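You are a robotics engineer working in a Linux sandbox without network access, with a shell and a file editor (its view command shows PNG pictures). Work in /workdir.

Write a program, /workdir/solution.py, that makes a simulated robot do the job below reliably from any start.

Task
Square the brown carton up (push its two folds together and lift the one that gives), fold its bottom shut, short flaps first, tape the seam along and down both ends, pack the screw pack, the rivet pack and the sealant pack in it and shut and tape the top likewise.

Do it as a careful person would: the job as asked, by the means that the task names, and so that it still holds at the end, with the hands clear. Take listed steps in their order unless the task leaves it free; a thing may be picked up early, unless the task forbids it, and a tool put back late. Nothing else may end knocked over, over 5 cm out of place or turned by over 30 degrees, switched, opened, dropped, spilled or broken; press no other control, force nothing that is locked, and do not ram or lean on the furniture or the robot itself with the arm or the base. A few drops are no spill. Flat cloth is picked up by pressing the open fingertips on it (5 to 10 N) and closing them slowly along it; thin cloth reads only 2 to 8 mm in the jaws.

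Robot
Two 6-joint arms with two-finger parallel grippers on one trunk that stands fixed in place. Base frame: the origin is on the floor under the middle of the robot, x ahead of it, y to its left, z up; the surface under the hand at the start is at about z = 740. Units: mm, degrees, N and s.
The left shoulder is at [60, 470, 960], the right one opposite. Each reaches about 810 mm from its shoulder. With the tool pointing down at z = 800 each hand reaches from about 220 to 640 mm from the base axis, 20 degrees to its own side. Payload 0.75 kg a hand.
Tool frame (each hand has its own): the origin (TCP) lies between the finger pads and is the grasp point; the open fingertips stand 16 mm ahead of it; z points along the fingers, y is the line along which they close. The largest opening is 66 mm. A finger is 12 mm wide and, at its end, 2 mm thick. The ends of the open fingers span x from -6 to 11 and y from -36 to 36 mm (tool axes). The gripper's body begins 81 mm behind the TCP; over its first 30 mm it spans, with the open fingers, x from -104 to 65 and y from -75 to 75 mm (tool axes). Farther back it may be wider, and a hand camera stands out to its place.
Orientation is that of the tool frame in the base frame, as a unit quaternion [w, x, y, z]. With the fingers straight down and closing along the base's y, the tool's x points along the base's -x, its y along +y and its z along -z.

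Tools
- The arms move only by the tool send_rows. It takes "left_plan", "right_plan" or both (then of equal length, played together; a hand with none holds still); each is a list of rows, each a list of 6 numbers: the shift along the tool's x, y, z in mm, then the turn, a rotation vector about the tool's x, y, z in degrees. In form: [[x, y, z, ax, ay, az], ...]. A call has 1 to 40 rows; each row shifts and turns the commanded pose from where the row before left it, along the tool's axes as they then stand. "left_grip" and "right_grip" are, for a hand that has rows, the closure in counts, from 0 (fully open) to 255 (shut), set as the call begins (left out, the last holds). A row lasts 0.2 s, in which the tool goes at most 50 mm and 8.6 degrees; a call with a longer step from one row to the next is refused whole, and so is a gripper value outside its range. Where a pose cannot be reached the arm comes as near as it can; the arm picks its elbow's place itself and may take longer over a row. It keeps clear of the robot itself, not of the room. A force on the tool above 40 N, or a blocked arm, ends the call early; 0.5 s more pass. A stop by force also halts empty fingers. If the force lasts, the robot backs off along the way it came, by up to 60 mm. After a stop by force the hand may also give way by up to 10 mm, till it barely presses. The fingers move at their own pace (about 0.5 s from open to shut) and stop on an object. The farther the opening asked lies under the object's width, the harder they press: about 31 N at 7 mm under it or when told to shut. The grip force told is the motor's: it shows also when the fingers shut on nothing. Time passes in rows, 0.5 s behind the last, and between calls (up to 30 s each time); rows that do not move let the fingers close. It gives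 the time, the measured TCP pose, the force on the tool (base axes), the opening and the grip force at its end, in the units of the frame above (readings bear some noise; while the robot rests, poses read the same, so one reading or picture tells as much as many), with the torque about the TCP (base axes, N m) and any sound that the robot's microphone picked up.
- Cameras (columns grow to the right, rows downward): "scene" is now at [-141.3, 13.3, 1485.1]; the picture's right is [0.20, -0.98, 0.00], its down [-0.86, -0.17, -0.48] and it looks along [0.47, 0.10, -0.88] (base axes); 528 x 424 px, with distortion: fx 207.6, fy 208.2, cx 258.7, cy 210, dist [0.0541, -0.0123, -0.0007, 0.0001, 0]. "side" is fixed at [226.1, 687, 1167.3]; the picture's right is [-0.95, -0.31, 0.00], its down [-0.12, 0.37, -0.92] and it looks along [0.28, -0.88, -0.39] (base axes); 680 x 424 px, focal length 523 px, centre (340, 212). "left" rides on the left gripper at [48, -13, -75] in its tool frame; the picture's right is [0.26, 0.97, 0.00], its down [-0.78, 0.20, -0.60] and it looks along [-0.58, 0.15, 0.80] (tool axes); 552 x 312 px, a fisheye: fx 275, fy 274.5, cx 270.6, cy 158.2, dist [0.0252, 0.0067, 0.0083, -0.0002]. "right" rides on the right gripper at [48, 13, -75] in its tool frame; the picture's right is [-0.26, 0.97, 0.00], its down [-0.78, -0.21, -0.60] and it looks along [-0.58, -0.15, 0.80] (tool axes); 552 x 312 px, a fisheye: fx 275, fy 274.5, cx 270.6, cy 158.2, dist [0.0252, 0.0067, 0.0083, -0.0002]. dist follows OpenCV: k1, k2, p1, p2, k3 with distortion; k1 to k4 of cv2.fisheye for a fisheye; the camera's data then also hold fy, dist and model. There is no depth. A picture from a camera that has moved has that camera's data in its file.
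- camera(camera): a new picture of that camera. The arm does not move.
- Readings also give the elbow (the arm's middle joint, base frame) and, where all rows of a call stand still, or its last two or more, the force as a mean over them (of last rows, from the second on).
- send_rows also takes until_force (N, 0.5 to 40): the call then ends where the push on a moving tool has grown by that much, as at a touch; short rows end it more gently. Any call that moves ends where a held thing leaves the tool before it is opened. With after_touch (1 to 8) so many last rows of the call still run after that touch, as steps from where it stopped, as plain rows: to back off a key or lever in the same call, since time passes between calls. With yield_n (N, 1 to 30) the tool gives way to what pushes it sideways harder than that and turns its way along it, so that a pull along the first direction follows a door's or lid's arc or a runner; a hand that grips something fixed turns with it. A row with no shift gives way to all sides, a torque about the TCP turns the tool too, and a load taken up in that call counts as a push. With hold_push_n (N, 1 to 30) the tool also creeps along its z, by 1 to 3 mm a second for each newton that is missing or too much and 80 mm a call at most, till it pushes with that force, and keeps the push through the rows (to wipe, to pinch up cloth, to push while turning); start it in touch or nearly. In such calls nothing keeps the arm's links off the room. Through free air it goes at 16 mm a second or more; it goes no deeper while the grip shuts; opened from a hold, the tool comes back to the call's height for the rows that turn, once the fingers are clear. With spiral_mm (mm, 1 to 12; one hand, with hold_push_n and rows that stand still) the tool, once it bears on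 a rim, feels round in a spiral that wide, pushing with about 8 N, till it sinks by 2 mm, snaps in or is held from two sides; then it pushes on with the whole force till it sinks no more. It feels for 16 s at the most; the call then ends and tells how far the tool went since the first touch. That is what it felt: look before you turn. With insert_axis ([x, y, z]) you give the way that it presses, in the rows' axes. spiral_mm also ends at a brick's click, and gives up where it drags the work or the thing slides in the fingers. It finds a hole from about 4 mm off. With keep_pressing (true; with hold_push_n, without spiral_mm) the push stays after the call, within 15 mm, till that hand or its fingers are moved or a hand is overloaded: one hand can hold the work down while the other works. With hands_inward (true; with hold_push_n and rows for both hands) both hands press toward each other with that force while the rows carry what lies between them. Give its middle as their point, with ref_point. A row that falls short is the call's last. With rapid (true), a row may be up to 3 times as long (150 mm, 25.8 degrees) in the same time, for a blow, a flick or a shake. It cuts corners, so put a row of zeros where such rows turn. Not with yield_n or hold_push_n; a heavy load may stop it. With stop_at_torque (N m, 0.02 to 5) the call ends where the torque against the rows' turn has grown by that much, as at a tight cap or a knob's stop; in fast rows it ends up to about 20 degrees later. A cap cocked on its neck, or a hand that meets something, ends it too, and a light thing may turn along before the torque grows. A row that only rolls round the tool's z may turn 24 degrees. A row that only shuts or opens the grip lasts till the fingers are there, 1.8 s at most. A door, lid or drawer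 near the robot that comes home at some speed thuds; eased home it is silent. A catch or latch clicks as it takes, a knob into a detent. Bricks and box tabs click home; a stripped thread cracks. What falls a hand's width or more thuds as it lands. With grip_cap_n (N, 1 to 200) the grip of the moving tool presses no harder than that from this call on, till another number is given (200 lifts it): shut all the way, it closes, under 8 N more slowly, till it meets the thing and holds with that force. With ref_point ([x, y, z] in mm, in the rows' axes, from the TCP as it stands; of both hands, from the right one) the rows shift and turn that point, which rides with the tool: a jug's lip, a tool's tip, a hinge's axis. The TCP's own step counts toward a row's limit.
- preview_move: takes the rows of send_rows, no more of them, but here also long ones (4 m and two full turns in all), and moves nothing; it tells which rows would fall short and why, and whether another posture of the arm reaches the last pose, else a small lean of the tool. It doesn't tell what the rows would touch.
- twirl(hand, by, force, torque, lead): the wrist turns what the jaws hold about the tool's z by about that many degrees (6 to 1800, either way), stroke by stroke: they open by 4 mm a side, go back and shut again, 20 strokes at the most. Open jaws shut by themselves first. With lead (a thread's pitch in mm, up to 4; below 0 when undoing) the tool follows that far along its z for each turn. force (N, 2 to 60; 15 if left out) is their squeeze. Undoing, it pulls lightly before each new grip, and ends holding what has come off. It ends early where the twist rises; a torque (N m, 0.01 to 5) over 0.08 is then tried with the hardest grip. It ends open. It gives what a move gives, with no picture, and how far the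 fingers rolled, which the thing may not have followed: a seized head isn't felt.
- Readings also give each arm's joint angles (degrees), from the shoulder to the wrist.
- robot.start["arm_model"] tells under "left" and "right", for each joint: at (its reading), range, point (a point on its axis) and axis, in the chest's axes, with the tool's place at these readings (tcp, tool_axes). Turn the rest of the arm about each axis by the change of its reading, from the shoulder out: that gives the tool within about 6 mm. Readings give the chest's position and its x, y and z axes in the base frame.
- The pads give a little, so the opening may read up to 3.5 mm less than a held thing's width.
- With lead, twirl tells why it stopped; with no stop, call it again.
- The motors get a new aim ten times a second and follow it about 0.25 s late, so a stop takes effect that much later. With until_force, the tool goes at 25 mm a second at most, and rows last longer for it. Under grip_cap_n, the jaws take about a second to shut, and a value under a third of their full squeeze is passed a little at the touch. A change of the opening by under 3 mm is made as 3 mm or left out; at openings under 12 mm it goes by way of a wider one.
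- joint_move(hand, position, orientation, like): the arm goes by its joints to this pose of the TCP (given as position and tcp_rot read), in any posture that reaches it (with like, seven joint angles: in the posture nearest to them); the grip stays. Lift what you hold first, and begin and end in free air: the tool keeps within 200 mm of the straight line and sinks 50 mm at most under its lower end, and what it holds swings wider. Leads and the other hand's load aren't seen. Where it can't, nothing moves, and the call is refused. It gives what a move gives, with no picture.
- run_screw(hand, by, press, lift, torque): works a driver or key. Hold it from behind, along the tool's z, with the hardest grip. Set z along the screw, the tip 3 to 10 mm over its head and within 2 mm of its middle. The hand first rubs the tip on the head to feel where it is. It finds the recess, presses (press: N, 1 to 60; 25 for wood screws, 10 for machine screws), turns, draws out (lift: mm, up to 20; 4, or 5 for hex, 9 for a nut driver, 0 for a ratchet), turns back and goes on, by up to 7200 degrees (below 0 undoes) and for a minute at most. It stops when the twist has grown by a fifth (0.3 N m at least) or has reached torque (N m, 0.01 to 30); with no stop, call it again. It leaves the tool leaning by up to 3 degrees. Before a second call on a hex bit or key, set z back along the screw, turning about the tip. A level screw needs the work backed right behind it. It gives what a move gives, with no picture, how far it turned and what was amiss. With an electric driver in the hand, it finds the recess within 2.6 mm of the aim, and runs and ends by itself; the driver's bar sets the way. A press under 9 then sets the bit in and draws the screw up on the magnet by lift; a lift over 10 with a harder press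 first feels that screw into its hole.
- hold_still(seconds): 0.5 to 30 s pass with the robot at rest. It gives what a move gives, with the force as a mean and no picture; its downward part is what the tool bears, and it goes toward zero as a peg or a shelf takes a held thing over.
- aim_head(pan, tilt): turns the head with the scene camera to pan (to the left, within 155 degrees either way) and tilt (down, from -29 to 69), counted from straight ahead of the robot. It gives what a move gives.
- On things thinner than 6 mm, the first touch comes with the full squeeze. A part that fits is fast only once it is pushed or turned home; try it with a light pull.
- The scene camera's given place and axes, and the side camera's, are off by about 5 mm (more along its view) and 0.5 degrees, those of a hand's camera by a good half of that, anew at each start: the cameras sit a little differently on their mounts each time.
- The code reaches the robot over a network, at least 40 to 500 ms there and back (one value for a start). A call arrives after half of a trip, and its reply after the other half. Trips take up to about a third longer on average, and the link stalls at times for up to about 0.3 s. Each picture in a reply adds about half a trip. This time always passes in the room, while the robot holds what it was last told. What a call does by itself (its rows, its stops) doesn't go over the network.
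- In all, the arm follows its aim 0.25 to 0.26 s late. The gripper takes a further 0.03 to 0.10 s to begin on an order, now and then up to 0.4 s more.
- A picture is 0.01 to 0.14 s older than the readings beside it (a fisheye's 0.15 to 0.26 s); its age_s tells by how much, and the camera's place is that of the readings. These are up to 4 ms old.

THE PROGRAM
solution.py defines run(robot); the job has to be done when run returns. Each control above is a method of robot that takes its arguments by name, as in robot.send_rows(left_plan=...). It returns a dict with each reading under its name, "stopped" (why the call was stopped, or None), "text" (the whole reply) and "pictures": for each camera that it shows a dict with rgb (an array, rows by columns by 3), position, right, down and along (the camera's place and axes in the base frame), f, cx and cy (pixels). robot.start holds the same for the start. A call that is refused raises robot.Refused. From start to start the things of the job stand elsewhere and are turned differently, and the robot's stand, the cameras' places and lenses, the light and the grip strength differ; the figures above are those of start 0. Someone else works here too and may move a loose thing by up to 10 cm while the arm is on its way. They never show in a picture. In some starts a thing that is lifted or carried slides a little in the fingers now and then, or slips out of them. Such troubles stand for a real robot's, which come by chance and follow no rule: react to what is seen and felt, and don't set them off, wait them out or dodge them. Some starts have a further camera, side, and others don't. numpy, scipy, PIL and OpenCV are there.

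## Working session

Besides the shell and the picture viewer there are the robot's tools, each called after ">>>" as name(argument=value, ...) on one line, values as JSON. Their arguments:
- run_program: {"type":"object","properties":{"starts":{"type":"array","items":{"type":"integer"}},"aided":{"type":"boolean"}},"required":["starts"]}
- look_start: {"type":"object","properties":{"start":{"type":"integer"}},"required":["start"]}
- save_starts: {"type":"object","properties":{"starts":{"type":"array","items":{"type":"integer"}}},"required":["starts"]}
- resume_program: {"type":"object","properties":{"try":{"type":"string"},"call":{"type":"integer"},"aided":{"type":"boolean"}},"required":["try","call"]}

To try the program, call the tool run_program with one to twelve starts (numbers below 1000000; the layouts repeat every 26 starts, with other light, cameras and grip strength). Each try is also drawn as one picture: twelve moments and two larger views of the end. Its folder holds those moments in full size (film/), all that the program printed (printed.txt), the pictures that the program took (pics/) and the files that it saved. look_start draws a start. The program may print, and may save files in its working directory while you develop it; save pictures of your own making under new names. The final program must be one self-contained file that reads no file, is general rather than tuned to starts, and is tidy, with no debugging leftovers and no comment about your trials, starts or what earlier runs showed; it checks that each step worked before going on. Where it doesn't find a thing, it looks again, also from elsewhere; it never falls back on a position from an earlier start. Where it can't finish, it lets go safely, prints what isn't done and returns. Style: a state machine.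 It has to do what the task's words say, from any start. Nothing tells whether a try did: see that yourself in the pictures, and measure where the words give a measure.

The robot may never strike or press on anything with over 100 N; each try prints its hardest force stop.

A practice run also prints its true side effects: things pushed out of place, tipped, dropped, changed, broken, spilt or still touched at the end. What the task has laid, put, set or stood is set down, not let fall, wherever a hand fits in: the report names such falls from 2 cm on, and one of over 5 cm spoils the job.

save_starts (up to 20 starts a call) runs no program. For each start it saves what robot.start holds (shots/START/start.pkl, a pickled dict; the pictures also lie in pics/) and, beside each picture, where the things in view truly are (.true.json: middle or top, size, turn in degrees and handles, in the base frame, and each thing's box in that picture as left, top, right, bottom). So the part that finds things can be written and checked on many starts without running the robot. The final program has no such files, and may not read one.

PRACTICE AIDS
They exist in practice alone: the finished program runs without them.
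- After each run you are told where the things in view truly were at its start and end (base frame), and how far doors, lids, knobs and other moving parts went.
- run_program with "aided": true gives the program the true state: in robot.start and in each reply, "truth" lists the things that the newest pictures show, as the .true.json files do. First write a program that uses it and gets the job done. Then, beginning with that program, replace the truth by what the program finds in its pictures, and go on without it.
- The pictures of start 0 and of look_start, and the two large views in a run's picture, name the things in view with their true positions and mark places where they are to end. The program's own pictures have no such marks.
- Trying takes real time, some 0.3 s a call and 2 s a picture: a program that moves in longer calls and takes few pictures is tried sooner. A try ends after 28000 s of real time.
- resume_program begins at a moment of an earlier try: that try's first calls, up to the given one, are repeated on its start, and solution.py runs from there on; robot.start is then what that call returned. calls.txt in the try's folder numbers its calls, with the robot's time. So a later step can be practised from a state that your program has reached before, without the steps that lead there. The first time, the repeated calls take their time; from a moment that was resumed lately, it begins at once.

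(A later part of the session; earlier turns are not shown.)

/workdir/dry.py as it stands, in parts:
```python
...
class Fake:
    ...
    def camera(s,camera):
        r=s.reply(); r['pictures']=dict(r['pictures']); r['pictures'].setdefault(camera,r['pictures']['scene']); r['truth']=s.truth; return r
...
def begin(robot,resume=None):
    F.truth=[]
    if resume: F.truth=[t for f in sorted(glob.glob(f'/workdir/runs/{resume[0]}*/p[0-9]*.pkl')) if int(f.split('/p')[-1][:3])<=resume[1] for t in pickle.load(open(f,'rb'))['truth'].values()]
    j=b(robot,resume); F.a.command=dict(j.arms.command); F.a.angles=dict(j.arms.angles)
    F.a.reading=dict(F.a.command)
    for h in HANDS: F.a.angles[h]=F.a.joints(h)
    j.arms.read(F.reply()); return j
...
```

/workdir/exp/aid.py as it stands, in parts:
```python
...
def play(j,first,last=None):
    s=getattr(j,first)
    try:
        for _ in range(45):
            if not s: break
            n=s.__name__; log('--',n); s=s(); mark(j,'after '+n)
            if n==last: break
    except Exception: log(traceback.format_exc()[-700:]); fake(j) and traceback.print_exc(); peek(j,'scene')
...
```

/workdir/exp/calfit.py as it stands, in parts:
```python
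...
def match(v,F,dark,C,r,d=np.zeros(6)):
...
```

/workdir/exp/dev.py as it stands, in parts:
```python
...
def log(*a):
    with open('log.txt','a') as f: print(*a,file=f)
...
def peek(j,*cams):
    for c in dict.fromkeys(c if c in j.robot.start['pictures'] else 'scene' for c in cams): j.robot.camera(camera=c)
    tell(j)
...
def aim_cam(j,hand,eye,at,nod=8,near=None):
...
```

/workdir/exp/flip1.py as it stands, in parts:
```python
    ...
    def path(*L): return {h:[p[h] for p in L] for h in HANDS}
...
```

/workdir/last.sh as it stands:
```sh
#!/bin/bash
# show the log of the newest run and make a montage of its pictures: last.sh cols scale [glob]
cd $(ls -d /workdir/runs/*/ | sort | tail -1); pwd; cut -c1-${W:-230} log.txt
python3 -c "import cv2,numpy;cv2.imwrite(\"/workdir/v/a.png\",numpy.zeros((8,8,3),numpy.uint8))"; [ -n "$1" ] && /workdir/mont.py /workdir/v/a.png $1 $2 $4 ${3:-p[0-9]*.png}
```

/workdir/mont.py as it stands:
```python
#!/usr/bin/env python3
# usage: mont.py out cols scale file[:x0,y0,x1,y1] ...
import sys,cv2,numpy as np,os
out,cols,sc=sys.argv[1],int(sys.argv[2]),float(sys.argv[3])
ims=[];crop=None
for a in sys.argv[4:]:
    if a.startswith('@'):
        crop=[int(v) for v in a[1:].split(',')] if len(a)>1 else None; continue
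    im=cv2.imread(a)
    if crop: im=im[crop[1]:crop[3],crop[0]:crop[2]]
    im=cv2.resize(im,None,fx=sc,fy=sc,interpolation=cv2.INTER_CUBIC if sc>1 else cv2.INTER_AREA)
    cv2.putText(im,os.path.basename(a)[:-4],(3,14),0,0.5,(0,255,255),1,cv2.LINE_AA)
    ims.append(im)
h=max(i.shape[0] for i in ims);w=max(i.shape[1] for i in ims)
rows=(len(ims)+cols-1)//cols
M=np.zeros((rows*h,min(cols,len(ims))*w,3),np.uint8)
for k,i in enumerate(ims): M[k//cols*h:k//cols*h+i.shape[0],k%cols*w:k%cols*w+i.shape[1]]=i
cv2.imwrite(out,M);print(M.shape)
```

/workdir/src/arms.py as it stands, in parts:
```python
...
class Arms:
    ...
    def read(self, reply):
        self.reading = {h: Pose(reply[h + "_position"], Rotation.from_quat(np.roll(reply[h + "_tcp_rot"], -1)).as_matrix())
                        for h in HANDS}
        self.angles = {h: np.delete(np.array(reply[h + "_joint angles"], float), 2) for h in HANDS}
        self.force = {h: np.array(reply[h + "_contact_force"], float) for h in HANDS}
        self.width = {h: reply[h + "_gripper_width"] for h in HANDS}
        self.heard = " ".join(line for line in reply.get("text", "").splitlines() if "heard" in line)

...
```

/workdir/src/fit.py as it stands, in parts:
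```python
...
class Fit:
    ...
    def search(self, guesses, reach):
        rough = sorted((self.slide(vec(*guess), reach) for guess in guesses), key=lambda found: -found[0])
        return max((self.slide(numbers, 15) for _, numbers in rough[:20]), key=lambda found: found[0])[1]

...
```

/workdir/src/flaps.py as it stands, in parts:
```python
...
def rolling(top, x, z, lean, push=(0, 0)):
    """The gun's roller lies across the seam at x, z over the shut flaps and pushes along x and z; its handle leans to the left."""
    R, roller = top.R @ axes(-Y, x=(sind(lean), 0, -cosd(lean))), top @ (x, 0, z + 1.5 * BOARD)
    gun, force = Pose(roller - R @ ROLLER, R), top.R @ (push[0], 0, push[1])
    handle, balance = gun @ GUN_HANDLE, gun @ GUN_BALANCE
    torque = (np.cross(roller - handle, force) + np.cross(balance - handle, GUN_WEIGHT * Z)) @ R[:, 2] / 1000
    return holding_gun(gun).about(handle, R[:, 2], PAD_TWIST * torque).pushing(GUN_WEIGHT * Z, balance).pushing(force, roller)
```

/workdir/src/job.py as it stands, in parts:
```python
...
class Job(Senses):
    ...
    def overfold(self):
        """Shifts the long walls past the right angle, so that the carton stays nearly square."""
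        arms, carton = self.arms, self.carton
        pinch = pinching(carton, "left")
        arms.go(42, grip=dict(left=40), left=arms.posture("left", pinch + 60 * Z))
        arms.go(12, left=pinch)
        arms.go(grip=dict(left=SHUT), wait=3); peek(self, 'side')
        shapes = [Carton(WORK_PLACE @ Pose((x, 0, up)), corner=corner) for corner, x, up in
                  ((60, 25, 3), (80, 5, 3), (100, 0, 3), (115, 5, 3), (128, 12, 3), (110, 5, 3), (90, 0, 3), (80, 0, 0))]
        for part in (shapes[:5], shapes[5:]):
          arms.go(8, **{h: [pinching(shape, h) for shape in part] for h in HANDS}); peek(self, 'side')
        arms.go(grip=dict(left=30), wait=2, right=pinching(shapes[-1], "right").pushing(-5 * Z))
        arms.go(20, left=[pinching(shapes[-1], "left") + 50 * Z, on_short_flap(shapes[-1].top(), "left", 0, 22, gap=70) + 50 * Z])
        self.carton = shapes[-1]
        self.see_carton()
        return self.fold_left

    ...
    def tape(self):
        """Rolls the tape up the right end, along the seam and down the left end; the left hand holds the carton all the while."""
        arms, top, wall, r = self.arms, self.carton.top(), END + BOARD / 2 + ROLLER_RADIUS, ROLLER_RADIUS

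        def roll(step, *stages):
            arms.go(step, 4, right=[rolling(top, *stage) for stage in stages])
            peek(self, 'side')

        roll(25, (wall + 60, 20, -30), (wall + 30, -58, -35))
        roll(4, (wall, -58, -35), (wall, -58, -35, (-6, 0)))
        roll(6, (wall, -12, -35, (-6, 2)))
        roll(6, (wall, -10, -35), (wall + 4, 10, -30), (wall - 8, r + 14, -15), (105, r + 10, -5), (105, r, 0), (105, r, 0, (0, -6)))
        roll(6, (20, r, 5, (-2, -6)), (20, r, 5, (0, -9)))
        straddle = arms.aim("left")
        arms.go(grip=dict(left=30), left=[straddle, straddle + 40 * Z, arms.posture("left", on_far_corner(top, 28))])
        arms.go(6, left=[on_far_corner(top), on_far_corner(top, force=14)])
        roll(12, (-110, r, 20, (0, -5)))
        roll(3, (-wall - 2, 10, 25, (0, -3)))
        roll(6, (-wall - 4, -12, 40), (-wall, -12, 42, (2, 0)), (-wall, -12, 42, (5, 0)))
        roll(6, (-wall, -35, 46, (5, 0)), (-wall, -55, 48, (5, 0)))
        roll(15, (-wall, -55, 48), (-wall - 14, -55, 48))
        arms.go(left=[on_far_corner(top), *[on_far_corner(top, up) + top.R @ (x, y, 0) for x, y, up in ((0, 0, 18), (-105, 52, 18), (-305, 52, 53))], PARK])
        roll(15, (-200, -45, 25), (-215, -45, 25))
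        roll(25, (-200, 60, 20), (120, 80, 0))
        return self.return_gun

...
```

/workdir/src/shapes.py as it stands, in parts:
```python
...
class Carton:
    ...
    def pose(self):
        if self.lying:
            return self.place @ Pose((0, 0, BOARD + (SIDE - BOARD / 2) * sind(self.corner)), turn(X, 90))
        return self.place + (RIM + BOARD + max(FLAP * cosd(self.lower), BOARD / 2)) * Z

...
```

```bash
cd /workdir && W=170 ./last.sh 4 0.6 "p*side.png" | grep -v "^#" | cut -c1-200
```

```text
/workdir/runs/064_start75
-- fetch_gun
       tap [441 -570 769 17] err [-2 -2 1] fit 1.0
      close  tap [442 -567 769 17] err [-1 1 1] moved [0 3] fit 0.59
      take True
   truth@188: Kbf=90 [carton 319 -179 876 y-79 t90] fbf=90 lbf=90 lw=90 [gun 500 -521 1037 y39 t92] rbf=90 rw=90
== checkpoint 189 after fetch_gun
-- tape
   truth@191: Kbf=90 [carton 320 -179 876 y-79 t90] fbf=90 lbf=90 lw=90 [gun 462 -445 961 y99 t91] rbf=90 rw=90
   truth@193: Kbf=90 [carton 320 -179 876 y-79 t90] fbf=90 lbf=90 lw=90 [gun 456 -415 958 y99 t91] rbf=90 rw=90
   truth@195: Kbf=90 [carton 320 -179 876 y-79 t90] fbf=90 lbf=90 lw=90 [gun 454 -412 1006 y98 t92] rbf=90 rw=90
   truth@197: Kbf=90 [carton 320 -179 876 y-79 t90] fbf=90 lbf=90 lw=90 [gun 434 -315 1084 y-37 t92] rbf=90 rw=90
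   truth@199: Kbf=90 [carton 319 -179 876 y-79 t90] fbf=90 lbf=90 lw=90 [gun 413 -216 1085 y-72 t90] rbf=90 rw=90
   truth@203: Kbf=90 [carton 322 -179 876 y-79 t90] fbf=90 lbf=90 lw=90 [gun 385 -58 1090 y-80 t90] rbf=90 rw=90
   truth@205: Kbf=90 [carton 322 -179 876 y-79 t90] fbf=90 lbf=90 lw=90 [gun 372 -13 1072 y-83 t88] rbf=90 rw=90
   truth@207: Kbf=90 [carton 322 -179 876 y-79 t90] fbf=90 lbf=90 lw=90 [gun 365 25 1044 y-81 t89] rbf=90 rw=90
   truth@209: Kbf=90 [carton 322 -179 876 y-79 t90] fbf=90 lbf=90 lw=90 [gun 368 35 993 y-81 t90] rbf=90 rw=90
   truth@211: Kbf=90 [carton 322 -179 876 y-79 t90] fbf=90 lbf=90 lw=90 [gun 364 55 986 y-80 t90] rbf=90 rw=90
   truth@214: Kbf=90 [carton 322 -179 876 y-79 t90] fbf=90 lbf=90 lw=90 [gun 361 65 1013 y-82 t89] rbf=90 rw=90
   truth@216: Kbf=90 [carton 322 -179 876 y-79 t90] fbf=90 lbf=90 lw=90 [gun 433 -328 1141 y-174 t89] rbf=90 rw=90
== checkpoint 217 after tape
-- return_gun
   truth@222: Kbf=90 [carton 322 -179 876 y-79 t90] fbf=90 [gun 457 -565 769 y16 t0] rbf=90 rw=90
      carton [405 -164] y-80 c90 moved [2 3 -1] fit 0.88 err [1 0 -1 0]
== checkpoint 223 after return_gun
-- tip_over
   truth@226: Kbf=90 [carton 322 -179 876 y-79 t90] fbf=90 lbf=90 lw=90 [gun 457 -565 769 y16 t0] rbf=90 rw=90
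   truth@228: Kbf=90 [carton 322 -179 876 y-80 t90] fbf=90 lbf=90 lw=90 [gun 457 -565 769 y16 t0] rbf=90 rw=90
   truth@230: Kbf=90 [carton 387 -149 742 y-77 t0] fbf=90 lbf=90 lw=90 rbf=90 rw=90
   truth@232: Kbf=90 [carton 387 -150 742 y-77 t0] fbf=90 lbf=90 lw=90 [gun 457 -565 769 y16 t0] rbf=90 rw=90
   truth@233: Kbf=90 [carton 387 -150 742 y-77 t0] fbf=90 lbf=90 lw=90 [gun 457 -565 769 y16 t0] rbf=90 rw=90
      carton [384 -151] y-77 c90 moved [-1 3 -2] fit 0.93 err [1 -1 0 0]
== checkpoint 234 after tip_over
-- set_upright
   truth@237: Kbf=90 [carton 387 -150 742 y-77 t0] fbf=90 lbf=90 lw=90 rbf=90 rw=90
   truth@239: Kbf=90 [carton 389 -152 742 y-78 t0] fbf=90 lbf=90 lw=90 rbf=90 rw=90
   truth@241: Kbf=90 [carton 499 -122 792 y-75 t90] fbf=90 lbf=90 lw=90 [gun 457 -565 769 y16 t0] rbf=90 rw=90
   truth@243: Kbf=90 [carton 500 -122 792 y-75 t90] fbf=90 lbf=90 lw=90 [gun 457 -565 769 y16 t0] rbf=90 rw=90
   truth@244: Kbf=90 [carton 500 -122 792 y-75 t90] fbf=90 lbf=90 lw=90 [gun 457 -565 769 y16 t0] rbf=90 rw=90
      carton [412 -144] y-75 c90 moved [-1 2 0] fit 0.9 err [-1 0 0 0]
== checkpoint 246 after set_upright
-- pack
       scr [83 0 833 -1] err [1 1 -1]  riv [80 107 833 1] err [2 3 1]  sea [82 -106 833 0] err [0 0 0] fit 0.41 1.0 0.0 0.98 0.35 1.0
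   truth@248: [carton 500 -122 792 y-75 t90] [gun 457 -565 769 y16 t0] rw=90
      carton [412 -144] y-75 c90 moved [0 0 0] fit 0.89 err [-1 -1 0 0]
screw pack (12, 20, 180) 18.400981350539535
      close  scr [82 -2 833 0] err [0 -1 0] moved [-1 -2] fit 0.99
      take True
== checkpoint 264 after pack
-- pack
       riv [80 107 833 0] err [2 3 0]  sea [82 -106 833 0] err [0 0 0] fit 0.0 0.98 0.35 1.0
   truth@266: [carton 500 -121 792 y-75 t90] [gun 457 -565 769 y16 t0] rw=90
      carton [413 -144] y-75 c90 moved [0 1 0] fit 0.92 err [0 0 0 0]
rivet pack (-16, 20, 0) 20.33071834734727
      close  riv [80 104 833 1] err [2 0 1] moved [0 -3] fit 1.0
      take True
== checkpoint 282 after pack
-- pack
       sea [82 -106 833 -1] err [0 0 -1] fit 0.35 1.0
   truth@284: [carton 500 -121 792 y-75 t90] [gun 457 -565 769 y16 t0] rw=90
      carton [413 -144] y-75 c90 moved [0 0 0] fit 0.93 err [0 0 0 0]
sealant pack (-12, -16, 180) 26.356242307854313
      close  sea [60 -107 833 0] err [-22 -1 0] moved [-22 0] fit 0.72
      take True
== checkpoint 300 after pack
-- fold_top
   truth@301: [carton 500 -121 792 y-75 t90] [gun 457 -565 769 y16 t0] rw=90
      carton [413 -143] y-75 c90 moved [0 0 0] fit 0.93 err [-1 0 0 0]
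   truth@305: Kbf=90 [carton 500 -121 792 y-75 t90] fbf=90 lbf=90 ltf=108 lw=90 [gun 457 -565 769 y16 t0] rbf=90 rtf=107 rw=90
   truth@308: Kbf=90 [carton 500 -121 792 y-75 t90] fbf=90 lbf=90 ltf=90 lw=90 [gun 457 -565 769 y16 t0] rbf=90 rtf=90 rw=90
   truth@310: Kbf=90 [carton 502 -122 792 y-75 t90] fbf=90 lbf=90 ltf=84 lw=90 [gun 457 -565 769 y16 t0] rbf=90 rtf=86 rw=90
      carton [416 -145] y-76 c90 moved [2 2 -1] fit 0.92 err [0 0 -1 0]
== checkpoint 311 after fold_top
-- fold_long
   truth@316: Kbf=90 Ktf=47 [carton 501 -126 792 y-76 t90] fbf=90 ftf=19 lbf=90 ltf=89 lw=90 [gun 457 -565 769 y16 t0] rbf=90 rtf=87 rw=90
   truth@319: Kbf=90 Ktf=20 [carton 500 -127 792 y-77 t90] fbf=90 ftf=90 lbf=90 ltf=90 lw=90 [gun 457 -565 769 y16 t0] rbf=90 rtf=90 rw=90
   truth@323: Kbf=90 Ktf=25 [carton 499 -126 792 y-77 t90] fbf=90 ftf=90 lbf=90 ltf=90 lw=90 [gun 457 -565 769 y16 t0] rbf=90 rtf=90 rw=90
   truth@326: Kbf=90 Ktf=90 [carton 499 -126 792 y-77 t90] fbf=90 ftf=90 lbf=90 ltf=90 lw=90 [gun 457 -565 769 y16 t0] rbf=90 rtf=90 rw=90
   truth@328: Kbf=90 Ktf=90 [carton 499 -126 792 y-77 t90] fbf=90 ftf=90 lbf=90 ltf=90 lw=90 [gun 457 -565 769 y16 t0] rbf=90 rtf=90 rw=90
      carton [412 -147] y-77 c90 moved [1 -4 -1] fit 0.94 err [1 0 0 0]
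== checkpoint 329 after fold_long
-- fetch_gun
       tap [453 -566 769 17] err [-1 -1 1] fit 0.97
      close  tap [453 -564 769 15] err [-1 1 -1] moved [1 1] fit 0.61
      take True
   truth@343: Kbf=90 Ktf=90 [carton 499 -126 792 y-77 t90] fbf=90 ftf=90 lbf=90 ltf=90 lw=90 [gun 504 -523 1034 y42 t92] rbf=90 rtf=90 rw=90
== checkpoint 344 after fetch_gun
-- tape
   truth@346: Kbf=90 Ktf=90 [carton 499 -126 792 y-77 t90] fbf=90 ftf=90 lbf=90 ltf=90 lw=90 [gun 485 -427 875 y100 t91] rbf=90 rtf=90 rw=90
   truth@348: Kbf=90 Ktf=90 [carton 499 -126 792 y-77 t90] fbf=90 ftf=90 lbf=90 ltf=90 lw=90 [gun 479 -398 873 y100 t91] rbf=90 rtf=90 rw=90
   truth@350: Kbf=90 Ktf=90 [carton 499 -126 792 y-77 t90] fbf=90 ftf=90 lbf=90 ltf=90 lw=90 [gun 479 -395 922 y100 t92] rbf=90 rtf=90 rw=90
   truth@352: Kbf=90 Ktf=90 [carton 499 -126 792 y-77 t90] fbf=90 ftf=90 lbf=90 ltf=90 lw=90 [gun 457 -299 1000 y-41 t92] rbf=90 rtf=90 rw=90
   truth@354: Kbf=90 Ktf=90 [carton 499 -126 792 y-77 t90] fbf=90 ftf=90 lbf=90 ltf=90 lw=90 [gun 432 -200 1001 y-64 t91] rbf=90 rtf=90 rw=90
   truth@358: Kbf=90 Ktf=90 [carton 500 -126 792 y-77 t90] fbf=90 ftf=90 lbf=90 ltf=90 lw=90 [gun 397 -45 1006 y-78 t90] rbf=90 rtf=90 rw=90
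   truth@360: Kbf=90 Ktf=90 [carton 500 -126 792 y-77 t90] fbf=90 ftf=90 lbf=90 ltf=90 lw=90 [gun 381 0 995 y-78 t89] rbf=90 rtf=90 rw=90
   truth@362: Kbf=90 Ktf=90 [carton 500 -126 792 y-77 t90] fbf=90 ftf=90 lbf=90 ltf=90 lw=90 [gun 374 37 959 y-78 t90] rbf=90 rtf=90 rw=90
   truth@364: Kbf=90 Ktf=90 [carton 500 -126 792 y-77 t90] fbf=90 ftf=90 lbf=90 ltf=90 lw=90 [gun 374 48 908 y-80 t89] rbf=90 rtf=90 rw=90
   truth@366: Kbf=90 Ktf=90 [carton 500 -126 792 y-77 t90] fbf=90 ftf=90 lbf=90 ltf=90 lw=90 [gun 370 65 902 y-80 t89] rbf=90 rtf=90 rw=90
   truth@369: Kbf=90 Ktf=90 [carton 500 -126 792 y-77 t90] fbf=90 ftf=90 lbf=90 ltf=90 lw=90 [gun 368 75 930 y-82 t89] rbf=90 rtf=90 rw=90
   truth@371: Kbf=90 Ktf=90 [carton 500 -126 792 y-77 t90] fbf=90 ftf=90 lbf=90 ltf=90 lw=90 [gun 455 -313 1058 y-176 t88] rbf=90 rtf=90 rw=90
== checkpoint 372 after tape
-- return_gun
   truth@377: [carton 500 -126 792 y-77 t90] [gun 468 -563 769 y15 t0] rtf=90 rw=90
      carton [412 -147] y-77 c90 moved [0 0 0] fit 0.86 err [1 0 0 0]
== checkpoint 378 after return_gun[ WARN:0@0.007] global loadsave.cpp:275 findDecoder imread_('p*side.png'): can't open/read file: check file path/integrity
Traceback (most recent call last):
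  File "/workdir/mont.py", line 11, in <module>
    im=cv2.resize(im,None,fx=sc,fy=sc,interpolation=cv2.INTER_CUBIC if sc>1 else cv2.INTER_AREA)
cv2.error: OpenCV(4.12.0) /io/opencv/modules/imgproc/src/resize.cpp:4208: error: (-215:Assertion failed) !ssize.empty() in function 'resize'
```

View /workdir/runs/064_start75/film.png

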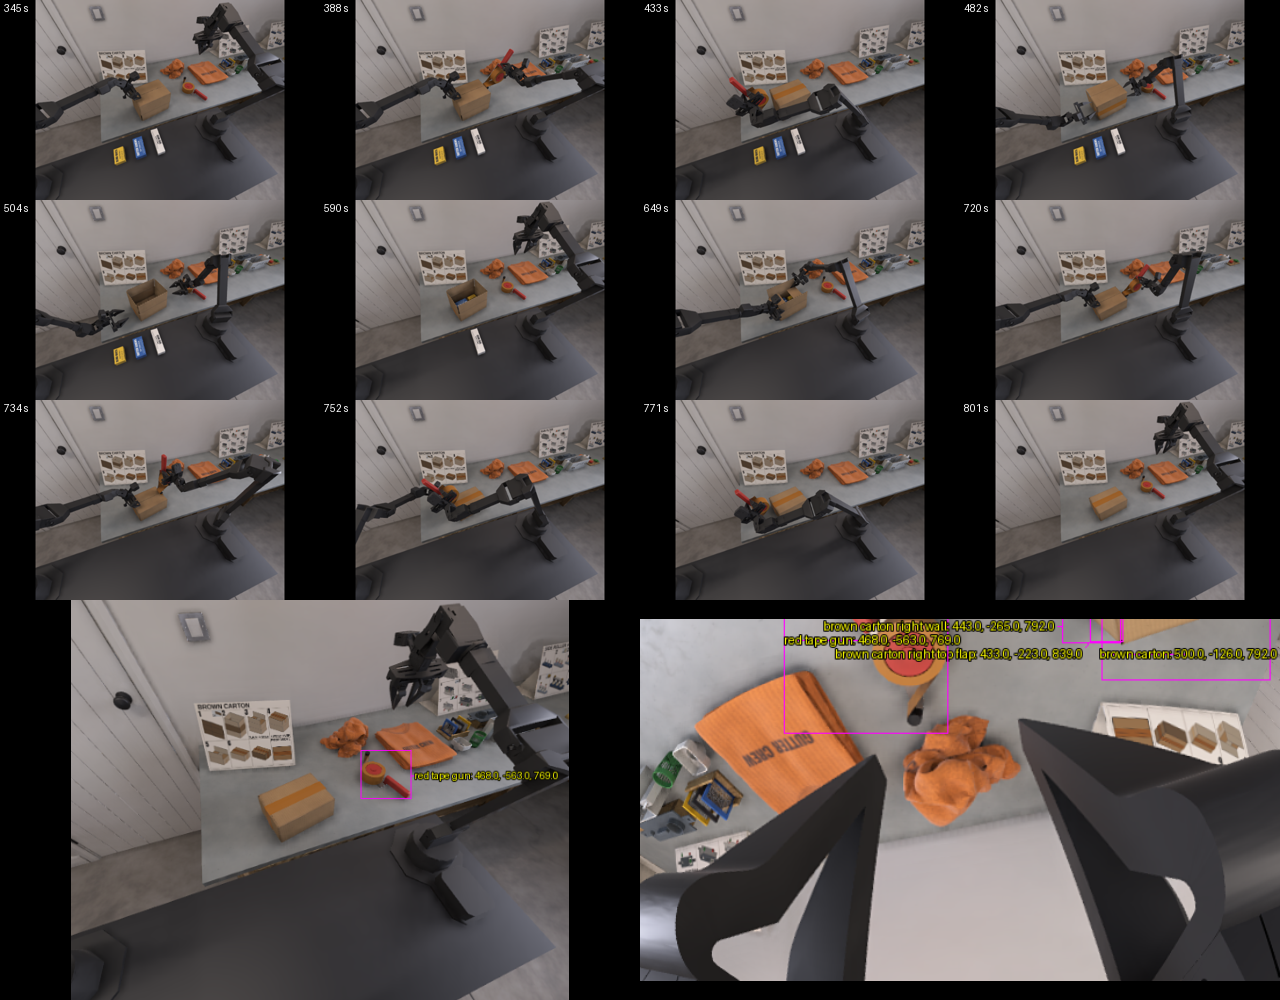

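```bash
cd /workdir/runs/064_start75 && cat printed.txt | tail -5; grep -n "heard" log.txt | sed 's/ e\[.*w[0-9]* / /' | cut -c1-200; sed -n '/-- tape/,/after tape/p' log.txt | grep "^#" | head -16 | cut -c1-120; ls film | head -20
```

```text
21:#192 t385 R[446 -428 1004] heard: rip
23:#194 t388 R[444 -425 1053] heard: rip
25:#196 t396 R[418 -299 1132] heard: rip
27:#198 t401 R[398 -198 1132] heard: rip, rip, rip
31:#202 t410 R[368 -26 1127] heard: rip, rip
33:#204 t414 R[355 21 1106] heard: rip
35:#206 t418 R[346 69 1069] heard: rip
37:#208 t421 R[348 81 1015] heard: rip
42:#213 t432 R[344 93 1058] heard: snap
202:#347 t723 R[469 -413 918] heard: rip
204:#349 t725 R[469 -410 968] heard: snap, rip, rip
206:#351 t734 R[439 -283 1048] heard: rip
208:#353 t738 R[415 -183 1048] heard: rip, rip, rip
212:#357 t748 R[378 -14 1043] heard: rip, rip
214:#359 t752 R[362 34 1030] heard: rip
216:#361 t756 R[352 80 987] heard: rip
218:#363 t759 R[353 93 931] heard: snap, rip, snap, rip
223:#368 t771 R[350 103 976] heard: snap
#190 t382 R[451 -458 1005] e[0 0 2] a0 F[0 -1 0] w22
#192 t385 R[446 -428 1004] e[0 0 1] a0 F[6 -6 -8] w25 heard: rip
#194 t388 R[444 -425 1053] e[-2 3 4] a1 F[2 -4 -10] w27 heard: rip
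#196 t396 R[418 -299 1132] e[-3 1 7] a1 F[0 -2 5] w22 heard: rip
#198 t401 R[398 -198 1132] e[-4 3 4] a1 F[-1 0 7] w23 heard: rip, rip, rip
#200 t404 L[445 -46 971] e[-1 -1 -1] a0 F[-10 7 0] w30
#201 t406 L[445 -47 942] e[-1 -2 -2] a1 F[3 -2 16] w30
#202 t410 R[368 -26 1127] e[1 -1 1] a3 F[-2 -5 4] w22 heard: rip, rip
#204 t414 R[355 21 1106] e[-4 2 -13] a1 F[-2 -7 -4] w22 heard: rip
#206 t418 R[346 69 1069] e[-4 3 -7] a2 F[-2 -1 -3] w26 heard: rip
#208 t421 R[348 81 1015] e[2 -1 -6] a2 F[-2 -4 -2] w26 heard: rip
#210 t423 R[345 96 1016] e[1 0 -6] a2 F[-2 -9 -4] w26
#212 t430 L[371 473 1174] e[-3 3 -1] a1 F[0 0 -4] w30
#213 t432 R[344 93 1058] e[0 -1 -7] a2 F[-2 -10 -4] w25 heard: snap
#215 t438 R[419 -313 1195] e[-4 1 2] a1 F[4 3 -2] w22
#345 t719 R[474 -441 919] e[2 -1 1] a0 F[-1 0 0] w22
00_345s.png
01_388s.png
02_433s.png
03_482s.png
04_504s.png
05_590s.png
06_649s.png
07_720s.png
08_734s.png
09_752s.png
10_771s.png
11_801s.png
```

```bash
cd /workdir; cat mont.py
```

```text
#!/usr/bin/env python3
# usage: mont.py out cols scale file[:x0,y0,x1,y1] ...
import sys,cv2,numpy as np,os
out,cols,sc=sys.argv[1],int(sys.argv[2]),float(sys.argv[3])
ims=[];crop=None
for a in sys.argv[4:]:
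    if a.startswith('@'):
        crop=[int(v) for v in a[1:].split(',')] if len(a)>1 else None; continue
    im=cv2.imread(a)
    if crop: im=im[crop[1]:crop[3],crop[0]:crop[2]]
    im=cv2.resize(im,None,fx=sc,fy=sc,interpolation=cv2.INTER_CUBIC if sc>1 else cv2.INTER_AREA)
    cv2.putText(im,os.path.basename(a)[:-4],(3,14),0,0.5,(0,255,255),1,cv2.LINE_AA)
    ims.append(im)
h=max(i.shape[0] for i in ims);w=max(i.shape[1] for i in ims)
rows=(len(ims)+cols-1)//cols
M=np.zeros((rows*h,min(cols,len(ims))*w,3),np.uint8)
for k,i in enumerate(ims): M[k//cols*h:k//cols*h+i.shape[0],k%cols*w:k%cols*w+i.shape[1]]=i
cv2.imwrite(out,M);print(M.shape)
```

```bash
cd /workdir && cp -r src src_bak8
cat >> exp/aid.py <<'E'
def inspect(j):
    "close pictures of both end walls"
    T=j.carton.pose()
    for h in HANDS:
        s=OWN_SIDE[h]
        j.arms.go(42,grip={h:OPEN},**{h:aim_cam(j,h,T@(s*260,0,110),T@(s*110,0,20),nod=10)}); j.robot.camera(camera=h)
        j.arms.go(42,**{h:PARK})
E
cat > solution.py <<'E'
import sys; sys.path.insert(0,'/workdir/exp')
from aid import *
def run(robot):
    j=begin(robot,('064',378))
    inspect(j)
E
timeout 200 ./dry.py -v 2>&1 | cut -c1-170 | tail; sed -n 198,226p runs/064_start75/log.txt | grep "^#" | cut -c1-120; tail -3 runs/064_start75/calls.txt | cut -c1-100
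```

```text
t4 l [389 32 863] [ 38 36 90 63 51 -52] |J5|>51
t8 l [ 372 466 1182] [ -1 -16 85 3 94 -1] |J5|>54
t12 r [ 467 -330 846] [ -5 54 83 66 104 -1] |J5|>95
t15 r [ 374 -468 1179] [ -0 -16 85 1 94 1] |J5|>94
dry ok, time 15
#345 t719 R[474 -441 919] e[2 -1 1] a0 F[-1 0 0] w22
#347 t723 R[469 -413 918] e[3 -2 -1] a1 F[3 -4 -5] w24 heard: rip
#349 t725 R[469 -410 968] e[3 1 4] a1 F[4 -5 -11] w26 heard: snap, rip, rip
#351 t734 R[439 -283 1048] e[3 0 6] a1 F[-1 -1 5] w22 heard: rip
#353 t738 R[415 -183 1048] e[2 2 4] a1 F[-1 -1 6] w22 heard: rip, rip, rip
#355 t742 L[451 -28 886] e[-1 0 -1] a0 F[-8 5 1] w30
#356 t744 L[451 -29 858] e[-1 -1 -2] a1 F[-5 3 17] w30
#357 t748 R[378 -14 1043] e[4 -4 2] a2 F[0 -5 4] w22 heard: rip, rip
#359 t752 R[362 34 1030] e[-2 1 -5] a1 F[-1 -4 -1] w22 heard: rip
#361 t756 R[352 80 987] e[0 -1 -5] a2 F[-2 0 -2] w26 heard: rip
#363 t759 R[353 93 931] e[5 -4 -6] a2 F[-2 -5 -1] w27 heard: snap, rip, snap, rip
#365 t761 R[350 106 933] e[4 -4 -5] a2 F[-2 -9 -2] w27
#367 t769 L[369 473 1175] e[-5 3 0] a1 F[0 0 -3] w30
#368 t771 R[350 103 976] e[4 -4 -5] a2 F[-2 -9 -2] w25 heard: snap
#370 t776 R[441 -299 1113] e[1 -1 4] a0 F[5 4 -4] w22
376 799.2 s send_rows
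377 799.3 s camera
378 800.7 s hold_still
```

>>> resume_program(try="064_start75", call=378, aided=true)

```text
start 75: the program ran to its end; ended at 816 s after 6 calls; force stops 0; side effects: none; picture: runs/065_start75/film.png
truly, at the start (base frame, mm): brown carton middle [426.0, -145.0, 742.0], turned -90.0 degrees; screw pack middle [327.0, 110.0, 760.0], turned -103.0 degrees; brown carton inside top [382.0, -145.0, 828.0], turned -90.0 degrees; rivet pack middle [467.0, 156.0, 758.0], turned -95.0 degrees; sealant pack middle [556.0, 111.0, 757.0], turned -10.0 degrees; brown carton left wall middle [426.0, -110.0, 749.0], turned to 2.0 degrees (shut 90.0, open 0.0); brown carton left bottom flap middle [336.0, -110.0, 749.0], turned to 0.0 degrees (shut 90.0, open 0.0); brown carton front bottom flap middle [333.0, -145.0, 742.0], turned to 0.0 degrees (shut 90.0, open 0.0); brown carton back wall middle [427.0, -315.0, 752.0], turned to 178.0 degrees (shut 90.0, open 0.0); brown carton back bottom flap middle [334.0, -315.0, 752.0], turned to 0.0 degrees (shut 90.0, open 0.0); brown carton left top flap middle [516.0, -109.0, 749.0], turned to 0.0 degrees (shut 90.0, open 0.0); brown carton front top flap middle [520.0, -144.0, 742.0], turned to 0.0 degrees (shut 90.0, open 0.0); brown carton right bottom flap middle [338.0, -350.0, 745.0], turned to -0.0 degrees (shut 90.0, open 0.0); brown carton right wall middle [428.0, -350.0, 745.0], turned to 2.0 degrees (shut 90.0, open 0.0); brown carton back top flap middle [521.0, -314.0, 752.0], turned to 0.0 degrees (shut 90.0, open 0.0); brown carton right top flap middle [517.0, -349.0, 745.0], turned to -0.0 degrees (shut 90.0, open 0.0)
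truly, at the end (base frame, mm): brown carton middle [500.0, -126.0, 792.0], turned -77.0 degrees; screw pack middle [448.0, -94.0, 767.0], turned 17.0 degrees; rivet pack middle [467.0, -199.0, 765.0], turned 14.0 degrees; sealant pack middle [382.0, -134.0, 764.0], turned -169.0 degrees; brown carton right top flap middle [433.0, -223.0, 839.0], turned to 90.0 degrees (shut 90.0, open 0.0); red tape gun middle [468.0, -563.0, 769.0], turned 15.0 degrees; brown carton right wall middle [443.0, -265.0, 792.0], turned to 89.6 degrees (shut 90.0, open 0.0)
truly, parts that move: brown carton left wall turns from 90 (shut) to 0 (open) degrees: 2 at the start, 2 to 89.8 on the way, 89.6 at the end; brown carton left bottom flap turns from 90 (shut) to 0 (open) degrees: 0 at the start, 0 to 90 on the way, 89.7 at the end; brown carton front bottom flap turns from 90 (shut) to 0 (open) degrees: 0 at the start, 0 to 90.3 on the way, 90 at the end; brown carton back wall turns from 90 (shut) to 0 (open) degrees: 178 at the start, 90.2 to 178 on the way, 90.4 at the end; brown carton back bottom flap turns from 90 (shut) to 0 (open) degrees: 0 at the start, 0 to 90.3 on the way, 90 at the end; brown carton left top flap turns from 90 (shut) to 0 (open) degrees: 0 at the start, -0.4 to 107.5 on the way, 90 at the end; brown carton front top flap turns from 90 (shut) to 0 (open) degrees: 0 at the start, 0 to 90.3 on the way, 90.3 at the end; brown carton right bottom flap turns from 90 (shut) to 0 (open) degrees: -0 at the start, -0 to 90 on the way, 89.7 at the end
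```

```bash
cd /workdir/runs/065_start75 && /workdir/mont.py /workdir/v/a.png 2 2 @120,20,440,300 p*left.png p*right.png
```

```text
(560, 1280, 3)
```

View /workdir/v/a.png

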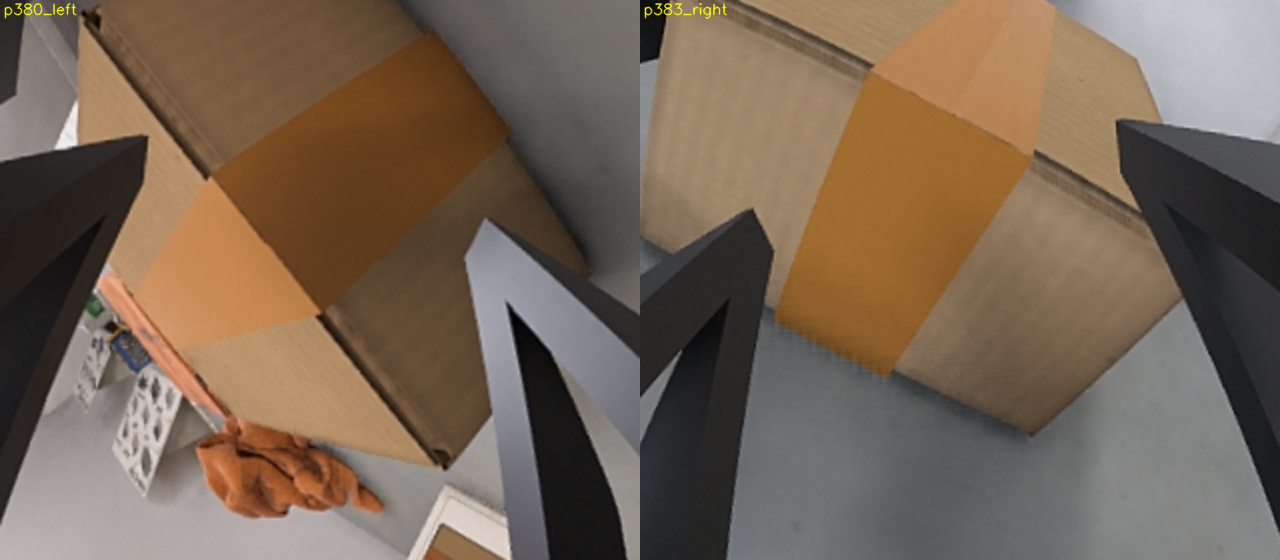

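```bash
cd /workdir
python3 - <<'E'
p='src/job.py'; s=open(p).read()
s=s.replace("""            arms.go(step, 4, right=[rolling(top, *stage) for stage in stages])
            peek(self, 'side')
""","""            arms.go(step, 4, right=[rolling(top, *stage) for stage in stages])
""")
s=s.replace("""        straddle = arms.aim("left")
""","""        straddle = arms.aim("left"); peek(self, 'side')
""")
s=s.replace("""        roll(6, (wall, -12, -35, (-6, 2)))
""","""        roll(6, (wall, -12, -35, (-6, 2))); peek(self, 'side')
""")
s=s.replace("""(-wall, -55, 48, (5, 0)))
""","""(-wall, -55, 48, (5, 0))); peek(self, 'side')
""")
s=s.replace("""for h in HANDS})
            peek(self, 'side')
""","""for h in HANDS})
""")
open(p,'w').write(s)
E
cat > solution.py <<'E'
import sys; sys.path.insert(0,'/workdir/exp')
from aid import *
def run(robot):
    j=begin(robot)
    play(j,'survey')
E
cat > brief.py <<'E'
#!/usr/bin/env python3
# one line per run: states passed, stops, the error at the end.  brief.py FIRST [LAST]
import sys,glob,re
a=int(sys.argv[1]); b=int(sys.argv[2]) if len(sys.argv)>2 else 9999
for d in sorted(glob.glob('/workdir/runs/*')):
    n=int(d.split('/')[-1][:3])
    if not a<=n<=b: continue
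    try: L=open(d+'/log.txt').read().split('\n')
    except Exception: print(d,'no log'); continue
    o=[]
    for l in L:
        if l.startswith('-- '): o.append(''.join(w[:3] for w in l[3:].split('_')))
        elif l.startswith('== checkpoint'): o[-1]+=':'+l.split()[2]
        elif l.startswith('#') and re.search('stop|thud|reach|left the|crack',l): o.append('<'+l.split()[0]+' '+','.join(sorted(set(re.findall('stop|thud|reach|left the|crack',l))))+'>')
        elif re.match(r'\w*\.?(Trouble|\w+Error)|!!',l): o.append('**'+l[:90]+'**')
    print(d.split('/')[-1],' '.join(o))
E
chmod +x brief.py
```

```text
(no output)
```

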